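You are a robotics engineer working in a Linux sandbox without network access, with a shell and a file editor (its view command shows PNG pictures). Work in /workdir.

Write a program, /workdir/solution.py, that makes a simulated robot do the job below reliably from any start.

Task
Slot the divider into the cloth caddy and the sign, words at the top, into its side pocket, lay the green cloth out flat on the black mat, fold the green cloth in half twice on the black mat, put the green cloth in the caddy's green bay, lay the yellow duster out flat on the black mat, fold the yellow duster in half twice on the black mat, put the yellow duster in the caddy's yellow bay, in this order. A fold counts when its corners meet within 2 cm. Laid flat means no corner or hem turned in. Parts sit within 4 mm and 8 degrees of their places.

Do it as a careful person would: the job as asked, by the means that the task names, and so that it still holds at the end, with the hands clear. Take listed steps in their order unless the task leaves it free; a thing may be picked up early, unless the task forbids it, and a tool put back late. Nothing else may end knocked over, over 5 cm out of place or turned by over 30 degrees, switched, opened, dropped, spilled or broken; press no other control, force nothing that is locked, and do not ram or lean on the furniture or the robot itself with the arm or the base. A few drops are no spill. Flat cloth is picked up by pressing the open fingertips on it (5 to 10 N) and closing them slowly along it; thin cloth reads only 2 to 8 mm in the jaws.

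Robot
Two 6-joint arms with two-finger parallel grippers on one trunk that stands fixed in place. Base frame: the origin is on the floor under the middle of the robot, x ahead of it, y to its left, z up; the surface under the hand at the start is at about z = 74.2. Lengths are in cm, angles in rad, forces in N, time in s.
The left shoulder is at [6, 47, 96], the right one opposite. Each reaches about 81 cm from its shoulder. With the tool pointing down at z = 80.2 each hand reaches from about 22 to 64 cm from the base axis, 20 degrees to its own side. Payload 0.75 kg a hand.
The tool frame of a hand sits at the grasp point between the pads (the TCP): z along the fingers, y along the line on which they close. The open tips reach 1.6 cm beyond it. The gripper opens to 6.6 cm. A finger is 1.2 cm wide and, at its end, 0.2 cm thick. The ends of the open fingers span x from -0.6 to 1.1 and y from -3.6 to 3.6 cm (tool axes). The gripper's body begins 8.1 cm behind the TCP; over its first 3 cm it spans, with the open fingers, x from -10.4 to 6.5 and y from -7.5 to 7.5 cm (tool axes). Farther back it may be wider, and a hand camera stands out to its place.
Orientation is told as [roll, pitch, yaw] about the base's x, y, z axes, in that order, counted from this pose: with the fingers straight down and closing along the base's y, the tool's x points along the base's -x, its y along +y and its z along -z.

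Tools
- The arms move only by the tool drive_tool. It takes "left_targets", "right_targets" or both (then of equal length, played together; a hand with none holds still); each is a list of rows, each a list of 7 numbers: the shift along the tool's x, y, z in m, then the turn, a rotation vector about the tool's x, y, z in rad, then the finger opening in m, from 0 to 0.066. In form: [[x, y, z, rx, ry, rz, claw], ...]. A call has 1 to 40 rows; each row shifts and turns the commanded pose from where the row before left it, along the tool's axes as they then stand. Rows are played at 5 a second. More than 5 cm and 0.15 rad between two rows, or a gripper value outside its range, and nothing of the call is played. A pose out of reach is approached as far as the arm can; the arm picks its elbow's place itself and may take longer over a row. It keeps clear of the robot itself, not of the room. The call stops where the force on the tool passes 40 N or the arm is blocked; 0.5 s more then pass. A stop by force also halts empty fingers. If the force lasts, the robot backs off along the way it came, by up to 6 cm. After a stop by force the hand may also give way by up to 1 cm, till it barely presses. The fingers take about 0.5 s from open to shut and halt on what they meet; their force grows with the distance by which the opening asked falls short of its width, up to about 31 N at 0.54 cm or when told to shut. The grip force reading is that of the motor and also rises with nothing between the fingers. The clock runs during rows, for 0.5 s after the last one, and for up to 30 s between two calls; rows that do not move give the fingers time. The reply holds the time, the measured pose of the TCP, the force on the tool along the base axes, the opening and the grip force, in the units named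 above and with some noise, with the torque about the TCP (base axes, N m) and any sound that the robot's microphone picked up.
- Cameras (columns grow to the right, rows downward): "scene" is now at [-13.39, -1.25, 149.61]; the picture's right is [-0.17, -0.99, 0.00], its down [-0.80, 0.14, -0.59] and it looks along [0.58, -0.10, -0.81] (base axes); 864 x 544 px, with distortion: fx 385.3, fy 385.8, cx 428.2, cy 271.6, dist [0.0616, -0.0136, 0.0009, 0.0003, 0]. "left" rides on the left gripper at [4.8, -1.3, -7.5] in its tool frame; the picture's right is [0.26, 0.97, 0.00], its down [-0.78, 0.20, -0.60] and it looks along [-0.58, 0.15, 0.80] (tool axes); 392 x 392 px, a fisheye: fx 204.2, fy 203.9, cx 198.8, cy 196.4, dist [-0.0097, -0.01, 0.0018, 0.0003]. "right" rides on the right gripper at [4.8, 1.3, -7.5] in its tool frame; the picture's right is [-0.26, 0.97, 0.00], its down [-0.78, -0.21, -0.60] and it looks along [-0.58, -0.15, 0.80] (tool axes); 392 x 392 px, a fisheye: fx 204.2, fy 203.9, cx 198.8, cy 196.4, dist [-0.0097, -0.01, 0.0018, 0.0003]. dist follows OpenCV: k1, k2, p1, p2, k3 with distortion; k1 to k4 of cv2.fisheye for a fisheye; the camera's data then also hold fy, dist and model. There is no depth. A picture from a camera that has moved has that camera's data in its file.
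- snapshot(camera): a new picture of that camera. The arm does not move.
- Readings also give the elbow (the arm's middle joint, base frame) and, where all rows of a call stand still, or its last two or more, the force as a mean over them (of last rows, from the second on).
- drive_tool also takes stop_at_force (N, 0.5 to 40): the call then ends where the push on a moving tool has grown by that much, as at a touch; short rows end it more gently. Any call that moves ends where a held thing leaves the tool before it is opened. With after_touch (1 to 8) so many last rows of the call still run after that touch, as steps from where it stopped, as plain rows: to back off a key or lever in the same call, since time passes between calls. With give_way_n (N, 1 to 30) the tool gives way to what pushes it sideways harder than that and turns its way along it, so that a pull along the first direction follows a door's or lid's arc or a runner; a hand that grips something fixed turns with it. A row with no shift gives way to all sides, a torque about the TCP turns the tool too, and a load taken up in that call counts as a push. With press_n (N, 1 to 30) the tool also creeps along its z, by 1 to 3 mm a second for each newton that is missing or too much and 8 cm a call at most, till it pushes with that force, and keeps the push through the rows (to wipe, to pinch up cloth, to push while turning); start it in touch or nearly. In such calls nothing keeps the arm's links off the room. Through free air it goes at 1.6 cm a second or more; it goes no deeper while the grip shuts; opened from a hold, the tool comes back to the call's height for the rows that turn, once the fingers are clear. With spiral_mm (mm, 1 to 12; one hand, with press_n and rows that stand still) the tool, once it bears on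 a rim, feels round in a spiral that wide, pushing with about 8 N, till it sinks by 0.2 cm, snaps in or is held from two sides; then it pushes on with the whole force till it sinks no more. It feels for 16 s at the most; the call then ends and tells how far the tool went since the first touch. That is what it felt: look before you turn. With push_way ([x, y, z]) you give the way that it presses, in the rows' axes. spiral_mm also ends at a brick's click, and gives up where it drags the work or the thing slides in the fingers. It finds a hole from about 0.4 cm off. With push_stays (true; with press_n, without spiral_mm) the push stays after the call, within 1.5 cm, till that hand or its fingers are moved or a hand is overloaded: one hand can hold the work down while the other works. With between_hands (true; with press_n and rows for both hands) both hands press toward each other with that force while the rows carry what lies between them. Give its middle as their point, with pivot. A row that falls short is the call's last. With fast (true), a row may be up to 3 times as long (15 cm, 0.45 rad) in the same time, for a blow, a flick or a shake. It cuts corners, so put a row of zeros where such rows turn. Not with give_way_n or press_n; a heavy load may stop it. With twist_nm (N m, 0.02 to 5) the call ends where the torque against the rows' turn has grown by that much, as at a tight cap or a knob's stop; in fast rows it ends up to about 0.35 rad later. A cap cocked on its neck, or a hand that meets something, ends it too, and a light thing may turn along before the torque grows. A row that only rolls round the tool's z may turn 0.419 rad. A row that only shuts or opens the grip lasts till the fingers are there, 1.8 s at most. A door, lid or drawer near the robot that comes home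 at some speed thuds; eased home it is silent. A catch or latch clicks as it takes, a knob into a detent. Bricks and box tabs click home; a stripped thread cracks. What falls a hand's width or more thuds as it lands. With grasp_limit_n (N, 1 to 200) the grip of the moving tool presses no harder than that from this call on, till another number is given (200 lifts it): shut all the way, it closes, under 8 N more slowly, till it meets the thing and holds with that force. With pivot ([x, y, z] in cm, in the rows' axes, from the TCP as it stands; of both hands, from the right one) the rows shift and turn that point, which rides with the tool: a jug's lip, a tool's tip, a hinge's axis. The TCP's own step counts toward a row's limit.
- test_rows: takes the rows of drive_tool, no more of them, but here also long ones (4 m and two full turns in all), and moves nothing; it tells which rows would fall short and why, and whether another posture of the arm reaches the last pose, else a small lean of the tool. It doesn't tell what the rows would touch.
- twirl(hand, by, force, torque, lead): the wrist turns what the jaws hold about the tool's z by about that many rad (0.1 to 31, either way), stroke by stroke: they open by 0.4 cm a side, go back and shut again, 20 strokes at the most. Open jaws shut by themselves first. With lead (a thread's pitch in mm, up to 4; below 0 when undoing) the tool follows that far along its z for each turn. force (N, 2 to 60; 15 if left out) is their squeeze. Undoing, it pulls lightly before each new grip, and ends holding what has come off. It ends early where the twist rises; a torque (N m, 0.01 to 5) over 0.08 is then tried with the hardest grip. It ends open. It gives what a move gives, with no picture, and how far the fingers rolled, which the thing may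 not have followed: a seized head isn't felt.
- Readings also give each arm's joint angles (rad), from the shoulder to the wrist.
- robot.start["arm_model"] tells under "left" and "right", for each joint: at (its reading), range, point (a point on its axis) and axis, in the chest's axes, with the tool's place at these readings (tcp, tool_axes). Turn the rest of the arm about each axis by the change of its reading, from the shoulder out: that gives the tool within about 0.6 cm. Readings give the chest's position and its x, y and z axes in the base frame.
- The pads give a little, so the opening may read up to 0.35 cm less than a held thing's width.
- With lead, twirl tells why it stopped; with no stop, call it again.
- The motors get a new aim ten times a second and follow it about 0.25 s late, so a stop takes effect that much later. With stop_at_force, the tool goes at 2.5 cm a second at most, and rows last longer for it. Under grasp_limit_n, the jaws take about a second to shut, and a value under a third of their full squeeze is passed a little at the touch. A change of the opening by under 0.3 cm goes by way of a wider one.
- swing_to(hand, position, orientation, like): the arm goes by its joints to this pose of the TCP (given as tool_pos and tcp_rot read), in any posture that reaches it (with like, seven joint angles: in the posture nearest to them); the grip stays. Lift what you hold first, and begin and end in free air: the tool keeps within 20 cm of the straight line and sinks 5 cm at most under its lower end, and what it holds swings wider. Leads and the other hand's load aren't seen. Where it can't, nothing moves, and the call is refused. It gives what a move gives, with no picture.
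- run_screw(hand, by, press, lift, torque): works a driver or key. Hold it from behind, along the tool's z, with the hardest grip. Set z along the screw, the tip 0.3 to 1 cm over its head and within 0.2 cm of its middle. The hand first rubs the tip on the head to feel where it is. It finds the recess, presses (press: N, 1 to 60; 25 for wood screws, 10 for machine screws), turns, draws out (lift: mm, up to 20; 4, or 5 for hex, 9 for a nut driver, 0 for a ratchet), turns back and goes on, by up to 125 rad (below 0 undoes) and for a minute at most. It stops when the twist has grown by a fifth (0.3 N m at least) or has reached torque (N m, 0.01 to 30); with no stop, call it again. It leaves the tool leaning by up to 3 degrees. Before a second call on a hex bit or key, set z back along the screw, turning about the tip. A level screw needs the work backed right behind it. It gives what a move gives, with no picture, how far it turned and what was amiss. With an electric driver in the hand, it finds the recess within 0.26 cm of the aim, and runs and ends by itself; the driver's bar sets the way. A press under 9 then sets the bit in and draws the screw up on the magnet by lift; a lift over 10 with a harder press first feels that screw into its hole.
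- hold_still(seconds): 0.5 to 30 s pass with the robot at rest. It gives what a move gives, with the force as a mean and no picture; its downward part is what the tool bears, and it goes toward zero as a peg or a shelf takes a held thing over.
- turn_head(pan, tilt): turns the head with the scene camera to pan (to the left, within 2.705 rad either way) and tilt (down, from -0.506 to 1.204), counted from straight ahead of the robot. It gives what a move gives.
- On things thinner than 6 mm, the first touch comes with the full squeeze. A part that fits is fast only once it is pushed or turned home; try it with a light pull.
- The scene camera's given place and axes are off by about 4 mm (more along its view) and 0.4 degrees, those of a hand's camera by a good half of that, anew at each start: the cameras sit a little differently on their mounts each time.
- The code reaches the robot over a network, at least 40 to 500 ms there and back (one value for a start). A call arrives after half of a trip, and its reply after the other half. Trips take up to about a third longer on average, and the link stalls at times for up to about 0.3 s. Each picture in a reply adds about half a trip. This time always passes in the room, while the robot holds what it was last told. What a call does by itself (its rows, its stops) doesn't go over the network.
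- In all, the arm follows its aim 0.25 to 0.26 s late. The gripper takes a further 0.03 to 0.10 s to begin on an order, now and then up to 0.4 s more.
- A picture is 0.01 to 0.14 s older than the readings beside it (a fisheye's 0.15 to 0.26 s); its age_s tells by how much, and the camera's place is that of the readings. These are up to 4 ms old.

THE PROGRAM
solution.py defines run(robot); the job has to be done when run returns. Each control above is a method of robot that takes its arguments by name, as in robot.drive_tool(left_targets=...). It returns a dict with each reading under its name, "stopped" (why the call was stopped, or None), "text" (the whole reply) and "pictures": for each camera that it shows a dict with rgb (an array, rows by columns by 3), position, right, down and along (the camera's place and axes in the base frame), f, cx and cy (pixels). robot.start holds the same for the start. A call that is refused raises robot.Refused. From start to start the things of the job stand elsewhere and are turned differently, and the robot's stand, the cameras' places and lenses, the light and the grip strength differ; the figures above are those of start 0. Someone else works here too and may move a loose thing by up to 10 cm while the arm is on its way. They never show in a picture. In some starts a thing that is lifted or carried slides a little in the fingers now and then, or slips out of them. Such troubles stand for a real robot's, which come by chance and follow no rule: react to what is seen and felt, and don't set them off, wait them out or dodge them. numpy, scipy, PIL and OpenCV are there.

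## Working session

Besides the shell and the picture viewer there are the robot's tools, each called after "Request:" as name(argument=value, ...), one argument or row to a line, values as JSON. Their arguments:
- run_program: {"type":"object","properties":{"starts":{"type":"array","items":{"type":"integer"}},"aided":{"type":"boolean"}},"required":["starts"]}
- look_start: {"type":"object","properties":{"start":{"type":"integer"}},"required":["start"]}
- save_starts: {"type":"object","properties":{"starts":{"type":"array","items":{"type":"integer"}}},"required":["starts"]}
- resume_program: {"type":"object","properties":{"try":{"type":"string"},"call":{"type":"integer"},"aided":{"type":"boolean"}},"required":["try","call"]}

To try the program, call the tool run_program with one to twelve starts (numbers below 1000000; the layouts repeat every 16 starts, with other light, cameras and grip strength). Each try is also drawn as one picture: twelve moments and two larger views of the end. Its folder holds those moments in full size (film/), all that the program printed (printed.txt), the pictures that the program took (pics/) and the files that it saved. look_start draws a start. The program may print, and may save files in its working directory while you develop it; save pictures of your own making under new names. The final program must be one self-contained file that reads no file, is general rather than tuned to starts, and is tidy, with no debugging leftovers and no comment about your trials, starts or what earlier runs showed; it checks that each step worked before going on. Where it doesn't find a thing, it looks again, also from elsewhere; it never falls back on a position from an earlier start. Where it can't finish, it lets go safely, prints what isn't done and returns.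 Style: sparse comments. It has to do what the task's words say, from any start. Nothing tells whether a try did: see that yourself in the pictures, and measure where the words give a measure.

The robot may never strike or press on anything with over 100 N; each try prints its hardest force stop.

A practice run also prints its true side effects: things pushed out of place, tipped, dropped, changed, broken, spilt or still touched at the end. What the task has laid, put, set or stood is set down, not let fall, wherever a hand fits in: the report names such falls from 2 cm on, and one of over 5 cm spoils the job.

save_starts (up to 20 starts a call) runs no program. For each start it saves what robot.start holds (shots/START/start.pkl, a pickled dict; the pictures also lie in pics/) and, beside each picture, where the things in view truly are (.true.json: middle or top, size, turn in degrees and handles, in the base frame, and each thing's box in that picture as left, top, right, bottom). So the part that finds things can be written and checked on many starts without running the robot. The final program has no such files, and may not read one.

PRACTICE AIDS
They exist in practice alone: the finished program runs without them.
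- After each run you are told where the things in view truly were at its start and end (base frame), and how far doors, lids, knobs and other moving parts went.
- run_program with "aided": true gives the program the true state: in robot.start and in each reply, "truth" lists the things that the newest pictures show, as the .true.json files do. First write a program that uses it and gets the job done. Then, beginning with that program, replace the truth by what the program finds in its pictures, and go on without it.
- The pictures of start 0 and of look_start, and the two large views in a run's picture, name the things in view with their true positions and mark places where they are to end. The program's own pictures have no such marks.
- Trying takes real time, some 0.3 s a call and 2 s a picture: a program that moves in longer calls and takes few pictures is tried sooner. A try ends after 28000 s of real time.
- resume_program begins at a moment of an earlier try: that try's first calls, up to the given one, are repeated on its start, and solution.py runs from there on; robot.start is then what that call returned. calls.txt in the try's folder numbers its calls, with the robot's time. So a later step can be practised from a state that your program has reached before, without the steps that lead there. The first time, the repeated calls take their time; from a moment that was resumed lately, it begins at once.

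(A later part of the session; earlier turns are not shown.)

View /workdir/v/m0.png

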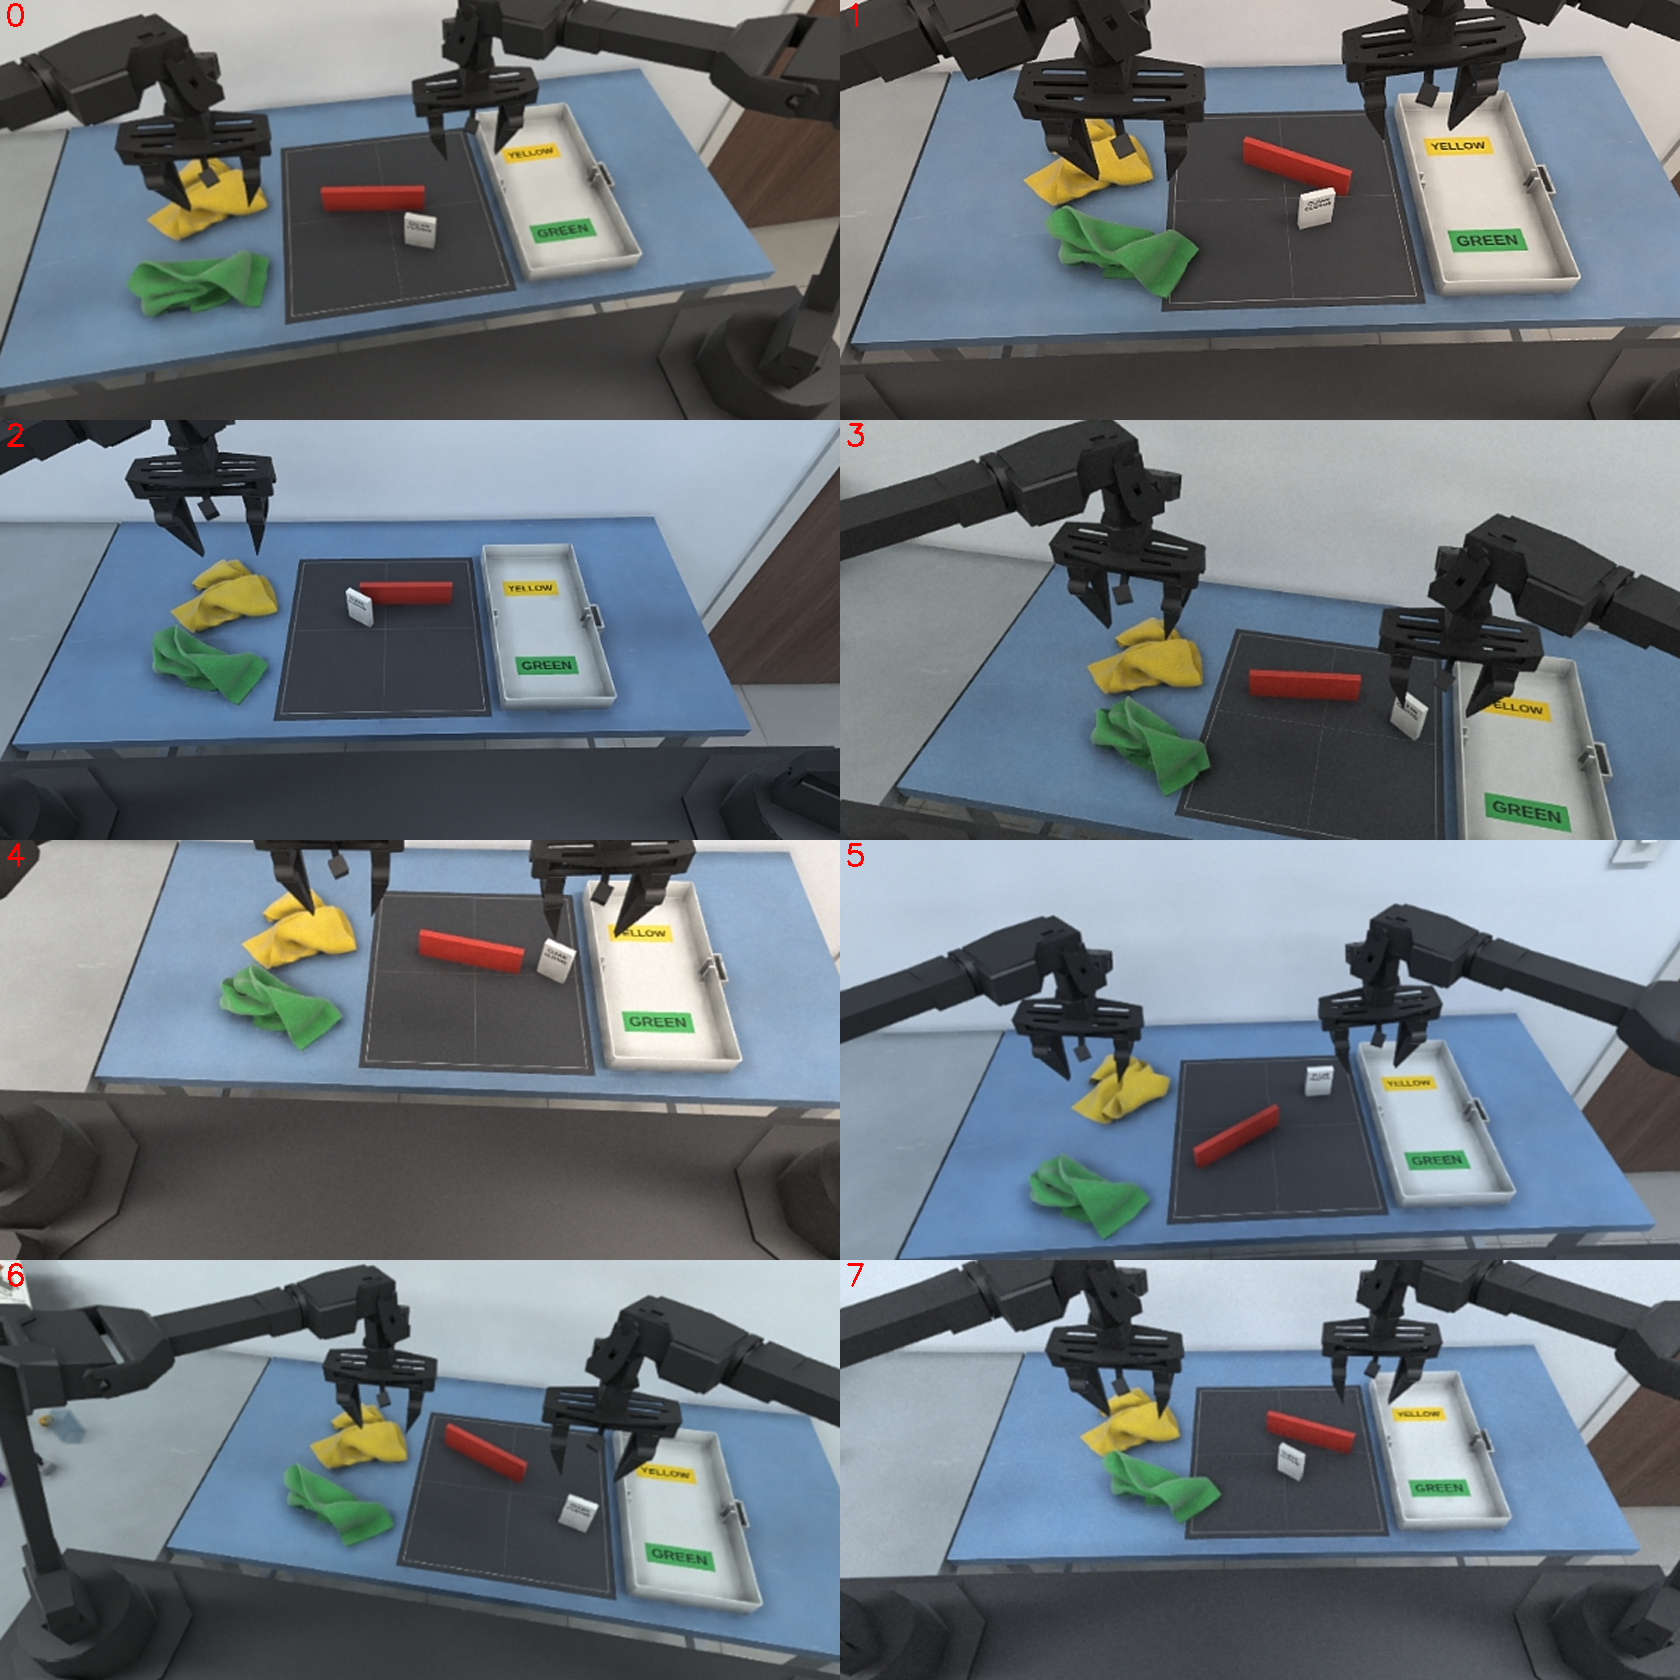

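View /workdir/v/m1.png

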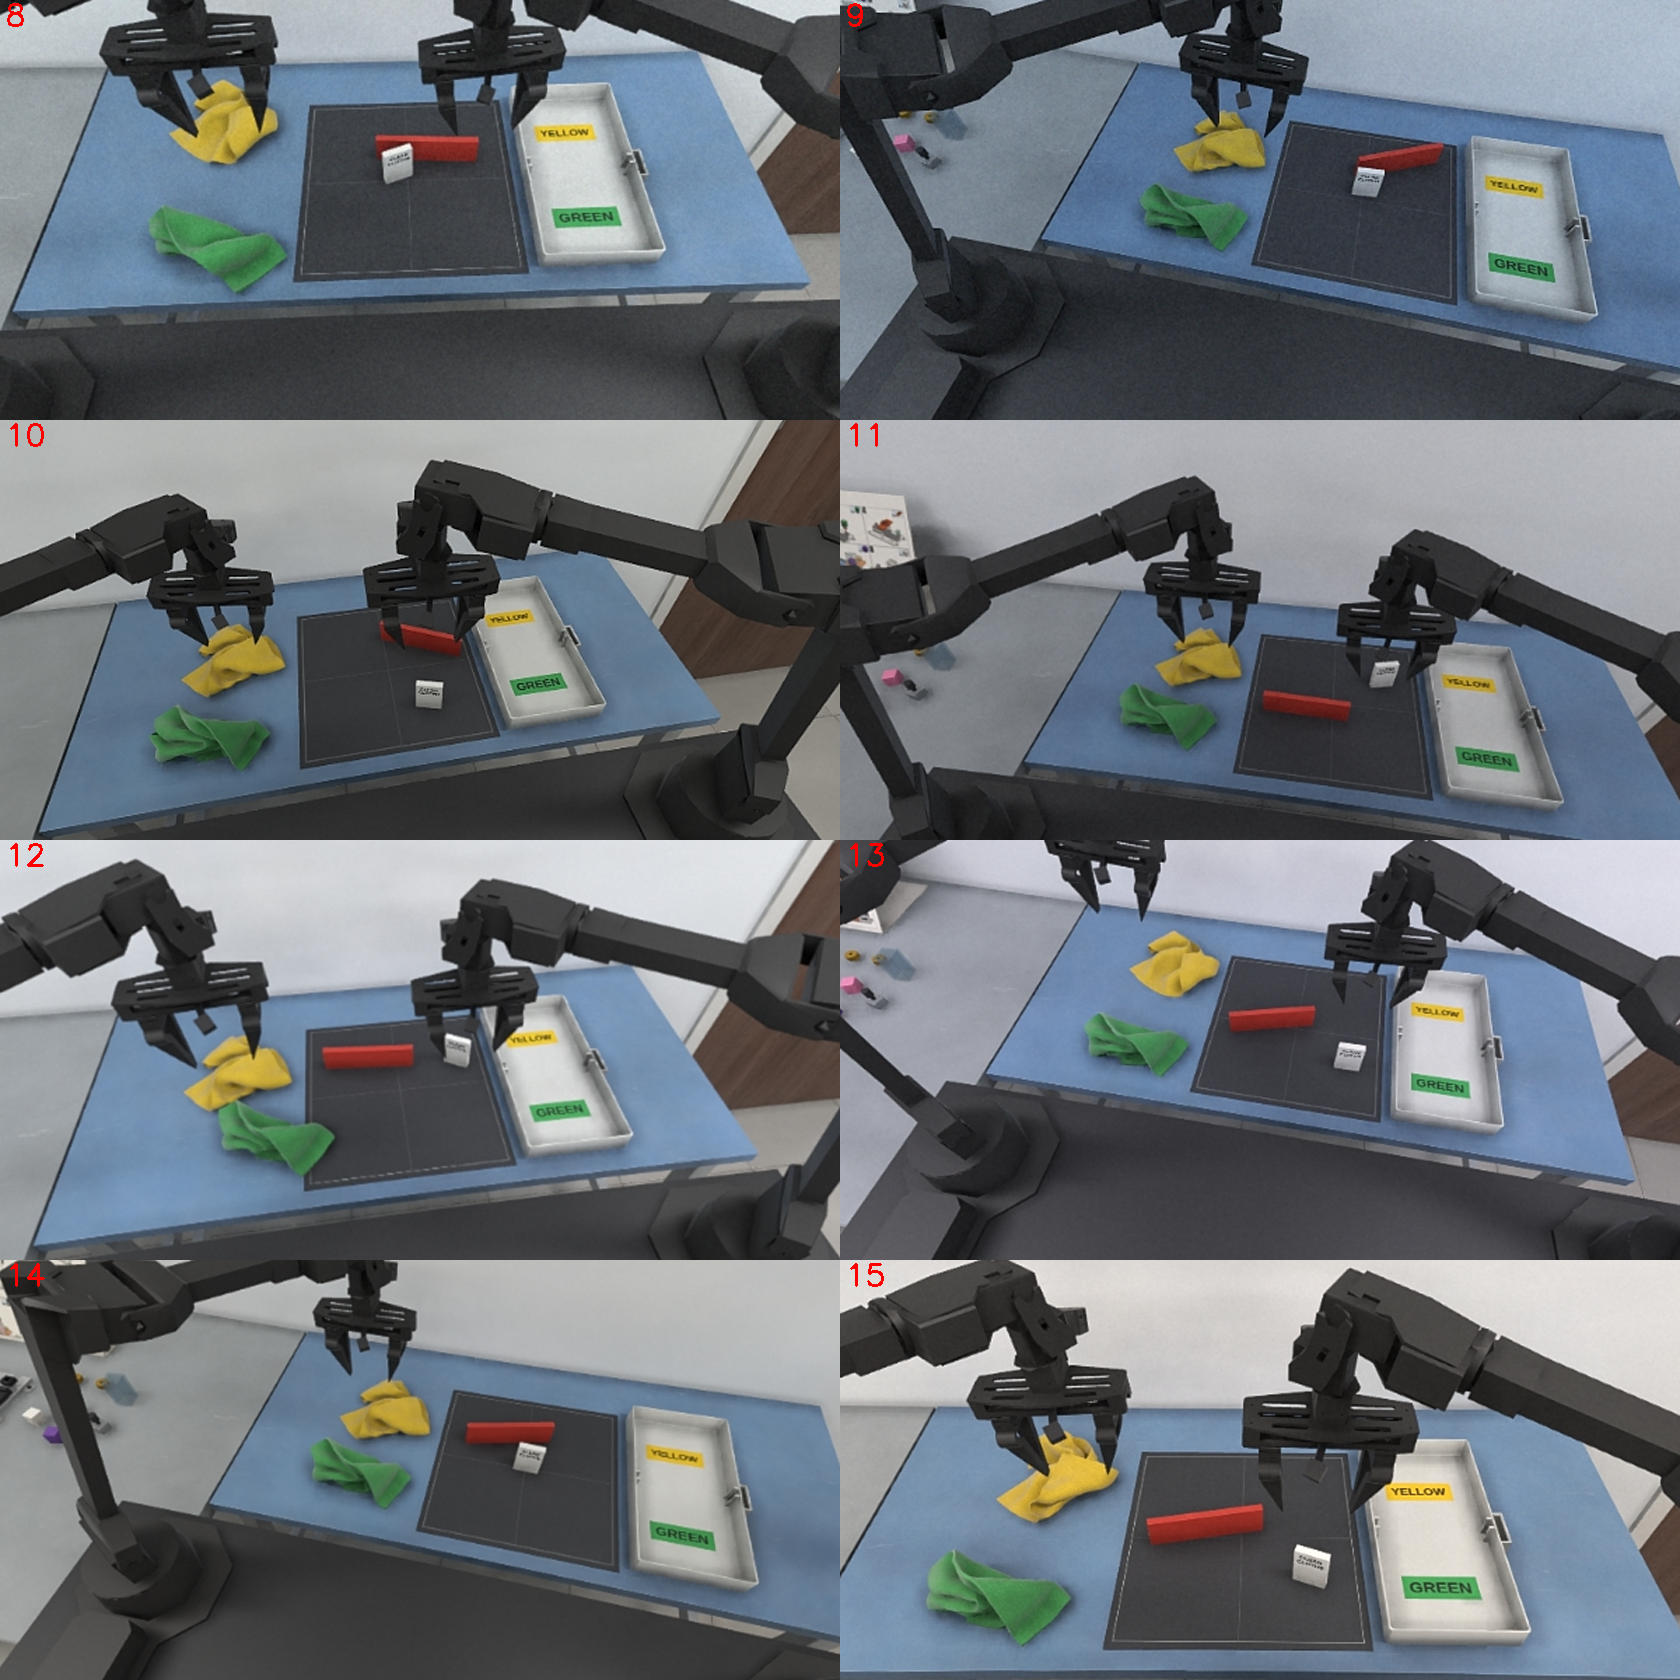

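```bash
cd /workdir; cat > solution.py <<'EOF'
import numpy as np, time, pickle, os, sys
from scipy.spatial.transform import Rotation as Rot
R0=np.diag([-1.,1,-1])
def rpy(r): return Rot.from_euler('xyz',r).as_matrix()@R0
def run(robot):
    print(os.getcwd(), os.listdir('.'), sys.path, os.path.exists('/workdir/shots'))
    s=robot.start
    print([k for k in s]); print(s.get('truth'))
    cmd={h:(np.array(s[h+'_tool_pos']),rpy(s[h+'_tcp_rot'])) for h in('left','right')}
    log=[]
    def rows(h,p,R,n,g):
        p0,Ra=cmd[h]; out=[]
        w=Rot.from_matrix(Ra.T@R).as_rotvec()/n
        for i in range(n):
            out.append([*(Ra.T@(p-p0)/n/100),*w,g]); Ra=Ra@Rot.from_rotvec(w).as_matrix()
        cmd[h]=(p,R); return out
    def go(g=0.066,**t):
        n=2
        for h,(p,r) in t.items():
            n=max(n,int(np.linalg.norm(np.array(p)-cmd[h][0])/3)+1,int(Rot.from_matrix(cmd[h][1].T@rpy(r)).magnitude()/0.12)+1)
        t0=time.time()
        r=robot.drive_tool(**{h+'_targets':rows(h,np.array(p,float),rpy(r),n,g) for h,(p,r) in t.items()})
        print('wall',round(time.time()-t0,2),'t',r['time'],r['stopped'],list(r['pictures']))
        for h,(p,rr) in t.items(): print('  ',h,p,rr,'->',r[h+'_tool_pos'],r[h+'_tcp_rot'],r[h+'_force'])
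        log.append(r); return r
    def snap(c):
        t0=time.time(); r=robot.snapshot(camera=c); print('snap',c,round(time.time()-t0,2),r['time']); log.append(r); return r
    r=go(left=([25,40,105],[0,0,0]),right=([25,-45,105],[0,0,0]))
    print(r['text'])
    r=robot.turn_head(pan=0.0,tilt=0.9); print(r['text'], list(r['pictures'])); log.append(r)
    snap('scene')
    for p,a in [([42,-37,95],[0,0,0]),([42,-37,85],[0,0,0]),([48,-44,84],[0,0,-1.57]),([48,-31,84],[0,0,1.57]),([48,-37,90],[0,0.5,1.57]),([48,-46,84],[0,0.6,0])]:
        go(right=(p,a)); snap('right')
    go(right=([48,-37,90],[0,0,0]))
    for i in range(3): go(right=([48,-37,90],[0,0,0]))
    go(right=([40,-10,92],[0,0,0]),g=0); snap('right'); snap('scene')
    go(left=([36,24,90],[0,0.3,0])); snap('left')
    go(left=([54,24,88],[0,0.0,0])); snap('left')
    print(robot.hold_still(seconds=1)['text'])
    print(robot.test_rows(left_targets=[[-0.2,-0.2,0.1,0,0,0,0.066]])['text'])
    pickle.dump(log,open('log.pkl','wb'))
EOF
```

```text
(no output)
```

Request:
run_program(
  starts=[0],
  aided=true,
)

```text
start 0: the program crashed; ended at 4 s after 3 calls; force stops 0; side effects: none; picture: runs/002_start0/film.png
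truly, at the start (base frame, cm): red divider middle [49.1, -4.4, 76.7], turned -99.0 degrees; white sign middle [39.9, -11.1, 77.7], turned -113.0 degrees; green cloth middle [36.3, 24.5, 76.8], its own corners [[39.5, 33.0, 74.5], [32.6, 26.1, 74.3], [31.8, 15.7, 74.4], [36.8, 34.6, 78.0]], 19% lying open; black mat top [47.7, -6.5, 74.2], turned -90.0 degrees; caddy's green bay top [38.4, -36.0, 74.4], turned -90.0 degrees; yellow duster middle [56.7, 24.0, 75.5], its own corners [[58.2, 31.0, 74.1], [60.7, 19.9, 74.1], [59.5, 19.0, 77.2], [52.8, 35.1, 74.2]], 31% lying open; caddy's yellow bay top [57.6, -36.0, 74.4], turned -90.0 degrees; cloth caddy middle [48.0, -37.0, 76.0], turned -90.0 degrees
truly, at the end (base frame, cm): red divider middle [49.1, -4.4, 76.7], turned -99.0 degrees; white sign middle [39.9, -11.1, 77.7], turned -113.0 degrees; green cloth middle [36.3, 24.5, 76.8], its own corners [[39.5, 33.0, 74.5], [32.6, 26.1, 74.3], [31.8, 15.7, 74.4], [36.8, 34.6, 78.0]], 19% lying open; black mat top [47.7, -6.5, 74.2], turned -90.0 degrees; caddy's green bay top [38.4, -36.0, 74.4], turned -90.0 degrees; yellow duster middle [56.7, 24.0, 75.5], its own corners [[58.2, 31.0, 74.1], [60.7, 19.9, 74.1], [59.5, 19.0, 77.2], [52.8, 35.1, 74.2]], 31% lying open; caddy's yellow bay top [57.6, -36.0, 74.4], turned -90.0 degrees; cloth caddy middle [48.0, -37.0, 76.0], turned -90.0 degrees
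: [48.0, -37.0, 76.0], 'size': [20.6, 37.6, 4.0], 'yaw': -90.0, 'tilt': 0, 'foot_top_z': [74.0, 78.0]}]
wall 1.74 t 2.8 None []
   left [25, 40, 105] [0, 0, 0] -> [25.33, 39.7, 104.94] [-0.007, -0.004, 0.002] [2.6, -1.9, 1.8]
   right [25, -45, 105] [0, 0, 0] -> [25.14, -44.87, 104.9] [0.012, -0.009, 0.0] [2.6, 0.6, 1.5]
time: 2.8
left_tool_pos: [25.33, 39.7, 104.94]
left_tcp_rot: [-0.007, -0.004, 0.002]
left_force: [2.6, -1.9, 1.8]
left_ft_torque: [0.0, -0.08, 0.04]
left_grip_width: 6.61
left_finger_force: 0.1
left_joint angles: [0.356, -0.51, 0.0, 2.086, 0.005, 1.56, 0.356]
left_elbow: [-2.79, 50.31, 125.1]
right_tool_pos: [25.14, -44.87, 104.9]
right_tcp_rot: [0.012, -0.009, 0.0]
right_force: [2.6, 0.6, 1.5]
right_ft_torque: [0.02, -0.05, -0.06]
right_grip_width: 6.61
right_finger_force: 0.2
right_joint angles: [0.098, -0.56, 0.0, 2.122, 0.012, 1.573, 0.098]
right_elbow: [-4.88, -48.12, 124.59]
left joints allow a turn about the tool's z of: [3.316, -2.618]
right joints allow a turn about the tool's z of: [2.967, -3.142]
chest position: [-0.01, 0.0, 96.01]
chest axes: [[1.0, 0.0, 0.0], [0.0, 1.0, 0.0], [0.0, 0.0, 1.0]]
head pan, tilt: [-0.169, 0.939]
time: 3.9
left_tool_pos: [25.26, 39.76, 104.95]
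left_tcp_rot: [-0.007, -0.002, 0.0]
left_force: [4.5, -2.7, 2.1]
left_ft_torque: [0.0, -0.09, 0.07]
left_grip_width: 6.61
left_finger_force: 0.1
left_joint angles: [0.354, -0.513, 0.0, 2.087, 0.005, 1.562, 0.353]
left_elbow: [-2.92, 50.29, 125.08]
right_tool_pos: [25.09, -44.88, 104.88]
right_tcp_rot: [0.012, -0.007, 0.002]
right_force: [3.6, 1.9, 1.0]
right_ft_torque: [0.01, -0.09, -0.09]
right_grip_width: 6.61
right_finger_force: 0.0
right_joint angles: [0.098, -0.562, 0.0, 2.124, 0.012, 1.573, 0.096]
right_elbow: [-4.88, -48.12, 124.59]
chest position: [-0.01, 0.0, 96.01]
chest axes: [[1.0, 0.0, 0.0], [0.0, 1.0, 0.0], [0.0, 0.0, 1.0]]
head pan, tilt: [0.0, 0.902] []
Traceback (most recent call last):
  File "solution.py", line 31, in run
    snap('scene')
    ~~~~^^^^^^^^^
  File "solution.py", line 27, in snap
    t0=time.time(); r=robot.snapshot(camera=c); print('snap',c,round(time.time()-t0,2),r['time']); log.append(r); return r
                                                                                       ~^^^^^^^^
KeyError: 'time'
```

```bash
cd /workdir; ls -R runs | head -40; head -c 900 runs/002_start0/printed.txt; cat runs/002_start0/calls.txt | cut -c1-200; sed -i "s/,r\['time'\]); log.append(r); return r$/,list(r), r['text'][:200]); log.append(r); return r/" solution.py; grep -n "def snap" -A1 solution.py
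```

```text
runs:
002_start0

runs/002_start0:
calls.txt
film
film.png
pics
printed.txt
solution.py

runs/002_start0/film:
00_0s.png
01_0s.png
02_0s.png
03_4s.png
04_4s.png
05_4s.png
06_4s.png
07_4s.png
08_4s.png
09_4s.png
10_4s.png
11_4s.png

runs/002_start0/pics:
000_left.json
000_left.png
000_right.json
000_right.png
000_scene.json
000_scene.png
003_scene.json
003_scene.png
['stopped', 'text', 'time', 'left_tool_pos', 'left_tcp_rot', 'left_force', 'left_ft_torque', 'left_grip_width', 'left_finger_force', 'left_joint angles', 'left_elbow', 'right_tool_pos', 'right_tcp_rot', 'right_force', 'right_ft_torque', 'right_grip_width', 'right_finger_force', 'right_joint angles', 'right_elbow', 'chest position', 'chest axes', 'head pan, tilt', 'truth', 'pictures', 'arm_model']
[{'name': 'red divider', 'centre1 2.8 s drive_tool
2 3.9 s turn_head
3 4.0 s snapshot
26:    def snap(c):
27-        t0=time.time(); r=robot.snapshot(camera=c); print('snap',c,round(time.time()-t0,2),list(r), r['text'][:200]); log.append(r); return r
```

Request:
run_program(
  starts=[0],
  aided=true,
)

```text
start 0: the program ran to its end; ended at 36 s after 28 calls; force stops 0; side effects: none; picture: runs/003_start0/film.png
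truly, at the start (base frame, cm): red divider middle [49.1, -4.4, 76.7], turned -99.0 degrees; white sign middle [39.9, -11.1, 77.7], turned -113.0 degrees; green cloth middle [36.3, 24.5, 76.8], its own corners [[39.5, 33.0, 74.5], [32.6, 26.1, 74.3], [31.8, 15.7, 74.4], [36.8, 34.6, 78.0]], 19% lying open; black mat top [47.7, -6.5, 74.2], turned -90.0 degrees; caddy's green bay top [38.4, -36.0, 74.4], turned -90.0 degrees; yellow duster middle [56.7, 24.0, 75.5], its own corners [[58.2, 31.0, 74.1], [60.7, 19.9, 74.1], [59.5, 19.0, 77.2], [52.8, 35.1, 74.2]], 31% lying open; caddy's yellow bay top [57.6, -36.0, 74.4], turned -90.0 degrees; cloth caddy middle [48.0, -37.0, 76.0], turned -90.0 degrees
truly, at the end (base frame, cm): red divider middle [49.1, -4.4, 76.7], turned -99.0 degrees; white sign middle [39.9, -11.1, 77.7], turned -113.0 degrees; green cloth middle [36.3, 24.5, 76.8], its own corners [[39.5, 33.0, 74.5], [32.6, 26.1, 74.3], [31.8, 15.7, 74.4], [36.8, 34.6, 78.0]], 19% lying open; black mat top [47.7, -6.5, 74.2], turned -90.0 degrees; caddy's green bay top [38.4, -36.0, 74.4], turned -90.0 degrees; yellow duster middle [56.7, 24.0, 75.5], its own corners [[58.2, 31.0, 74.1], [60.7, 19.9, 74.1], [59.5, 19.0, 77.2], [52.8, 35.1, 74.2]], 31% lying open; caddy's yellow bay top [57.6, -36.0, 74.4], turned -90.0 degrees; cloth caddy middle [48.0, -37.0, 76.0], turned -90.0 degrees
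all 1.03 t 18.7 None []
   right [48, -37, 90] [0, 0.5, 1.57] -> [47.87, -37.15, 89.68] [0.019, 0.489, 1.567] [-1.4, -1.7, -1.2]
snap right 0.69 ['stopped', 'text', 'taken', 'truth', 'pictures'] taken
wall 1.91 t 22.2 None []
   right [48, -46, 84] [0, 0.6, 0] -> [47.97, -45.67, 84.08] [0.019, 0.6, 0.018] [-7.2, -0.2, 1.1]
snap right 2.51 ['stopped', 'text', 'taken', 'truth', 'pictures'] taken
wall 1.05 t 24.0 None []
   right [48, -37, 90] [0, 0, 0] -> [48.07, -37.0, 89.42] [0.012, 0.023, -0.002] [6.5, 1.1, -1.9]
wall 0.59 t 25.0 None []
   right [48, -37, 90] [0, 0, 0] -> [48.09, -37.01, 89.42] [0.012, 0.018, -0.004] [7.1, 1.0, -1.6]
wall 0.75 t 26.0 None []
   right [48, -37, 90] [0, 0, 0] -> [48.08, -37.01, 89.42] [0.012, 0.018, -0.004] [7.9, 0.4, -1.1]
wall 0.6 t 26.9 None []
   right [48, -37, 90] [0, 0, 0] -> [48.07, -37.01, 89.43] [0.012, 0.018, -0.004] [6.5, 1.3, -2.0]
wall 1.63 t 29.5 None []
   right [40, -10, 92] [0, 0, 0] -> [40.25, -10.07, 92.22] [0.0, -0.002, 0.0] [-4.8, -5.7, -0.6]
snap right 1.33 ['stopped', 'text', 'taken', 'truth', 'pictures'] taken
snap scene 1.0 ['stopped', 'text', 'taken', 'truth', 'pictures'] taken
wall 1.55 t 32.0 None []
   left [36, 24, 90] [0, 0.3, 0] -> [35.96, 24.35, 90.21] [-0.009, 0.298, 0.0] [-5.4, 3.3, -0.1]
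snap left 0.89 ['stopped', 'text', 'taken', 'truth', 'pictures'] taken
wall 1.5 t 34.0 None []
   left [54, 24, 88] [0, 0.0, 0] -> [53.61, 23.74, 88.04] [-0.005, 0.012, -0.002] [-9.3, 4.2, -0.4]
snap left 0.65 ['stopped', 'text', 'taken', 'truth', 'pictures'] taken
time: 35.7
left_tool_pos: [53.73, 23.69, 88.04]
left_tcp_rot: [-0.007, 0.011, -0.002]
left_force: [-8.6, 2.9, 0.5]
left_mean force: [-8.69, 3.7, -0.37]
left_ft_torque: [-0.07, -0.06, 0.06]
left_grip_width: 6.61
left_finger_force: 0.1
left_joint angles: [0.45, 0.71, 0.0, 1.093, 0.01, 1.347, 0.445]
left_elbow: [27.69, 36.51, 114.88]
right_tool_pos: [40.34, -9.98, 92.21]
right_tcp_rot: [0.0, -0.004, 0.0]
right_force: [-3.1, -3.7, 0.1]
right_mean force: [-3.73, -4.39, -0.09]
right_ft_torque: [0.02, 0.02, 0.08]
right_grip_width: 0.0
right_finger_force: 23.9
right_joint angles: [0.824, 0.562, 0.0, 1.21, -0.002, 1.367, 0.824]
right_elbow: [20.31, -31.6, 118.2]
chest position: [-0.01, 0.0, 96.01]
chest axes: [[1.0, 0.0, 0.0], [0.0, 1.0, 0.0], [0.0, 0.0, 1.0]]
head pan, tilt: [0.0, 0.902]
left hand would fall short: row 1 (row 1: joint 2 at its end (1 is at the shoulder); short by 23.0 cm and 0.0 rad; no clear posture reaches the last pose from here)
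```

```bash
cd /workdir; grep -A1 "^wall" runs/003_start0/printed.txt | grep -v "^--" | head -16; ls runs/003_start0/pics/*.png; python3 -c "
import cv2,glob,numpy as np
fs=sorted(f for f in glob.glob('runs/003_start0/pics/*.png') if 'scene' not in f and '000' not in f)
ims=[cv2.resize(cv2.imread(f),None,fx=1.5,fy=1.5,interpolation=cv2.INTER_CUBIC) for f in fs]
cv2.imwrite('v/a.png',np.vstack([np.hstack(ims[k:k+3]) for k in range(0,9,3)]))
"
```

```text
wall 2.3 t 2.8 None []
   left [25, 40, 105] [0, 0, 0] -> [25.33, 39.7, 104.94] [-0.007, -0.004, 0.002] [2.6, -1.9, 1.8]
wall 1.74 t 6.2 None []
   right [42, -37, 95] [0, 0, 0] -> [41.54, -37.4, 95.06] [0.009, 0.006, -0.002] [-4.0, -2.3, -1.3]
wall 1.12 t 7.6 None []
   right [42, -37, 85] [0, 0, 0] -> [42.09, -37.06, 85.64] [0.01, -0.008, -0.004] [0.2, -1.0, 1.5]
wall 2.4 t 11.1 None []
   right [48, -44, 84] [0, 0, -1.57] -> [47.75, -43.55, 83.98] [-0.002, 0.016, -1.566] [-5.8, -0.2, 1.0]
wall 4.55 t 17.1 None []
   right [48, -31, 84] [0, 0, 1.57] -> [47.87, -31.12, 84.14] [0.002, -0.009, 1.554] [-4.3, -2.4, 0.4]
wall 1.03 t 18.7 None []
   right [48, -37, 90] [0, 0.5, 1.57] -> [47.87, -37.15, 89.68] [0.019, 0.489, 1.567] [-1.4, -1.7, -1.2]
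wall 1.91 t 22.2 None []
   right [48, -46, 84] [0, 0.6, 0] -> [47.97, -45.67, 84.08] [0.019, 0.6, 0.018] [-7.2, -0.2, 1.1]
wall 1.05 t 24.0 None []
   right [48, -37, 90] [0, 0, 0] -> [48.07, -37.0, 89.42] [0.012, 0.023, -0.002] [6.5, 1.1, -1.9]
runs/003_start0/pics/000_left.png
runs/003_start0/pics/000_right.png
runs/003_start0/pics/000_scene.png
runs/003_start0/pics/003_scene.png
runs/003_start0/pics/005_right.png
runs/003_start0/pics/007_right.png
runs/003_start0/pics/010_right.png
runs/003_start0/pics/013_right.png
runs/003_start0/pics/015_right.png
runs/003_start0/pics/018_right.png
runs/003_start0/pics/025_right.png
runs/003_start0/pics/026_scene.png
runs/003_start0/pics/028_left.png
runs/003_start0/pics/030_left.png
```

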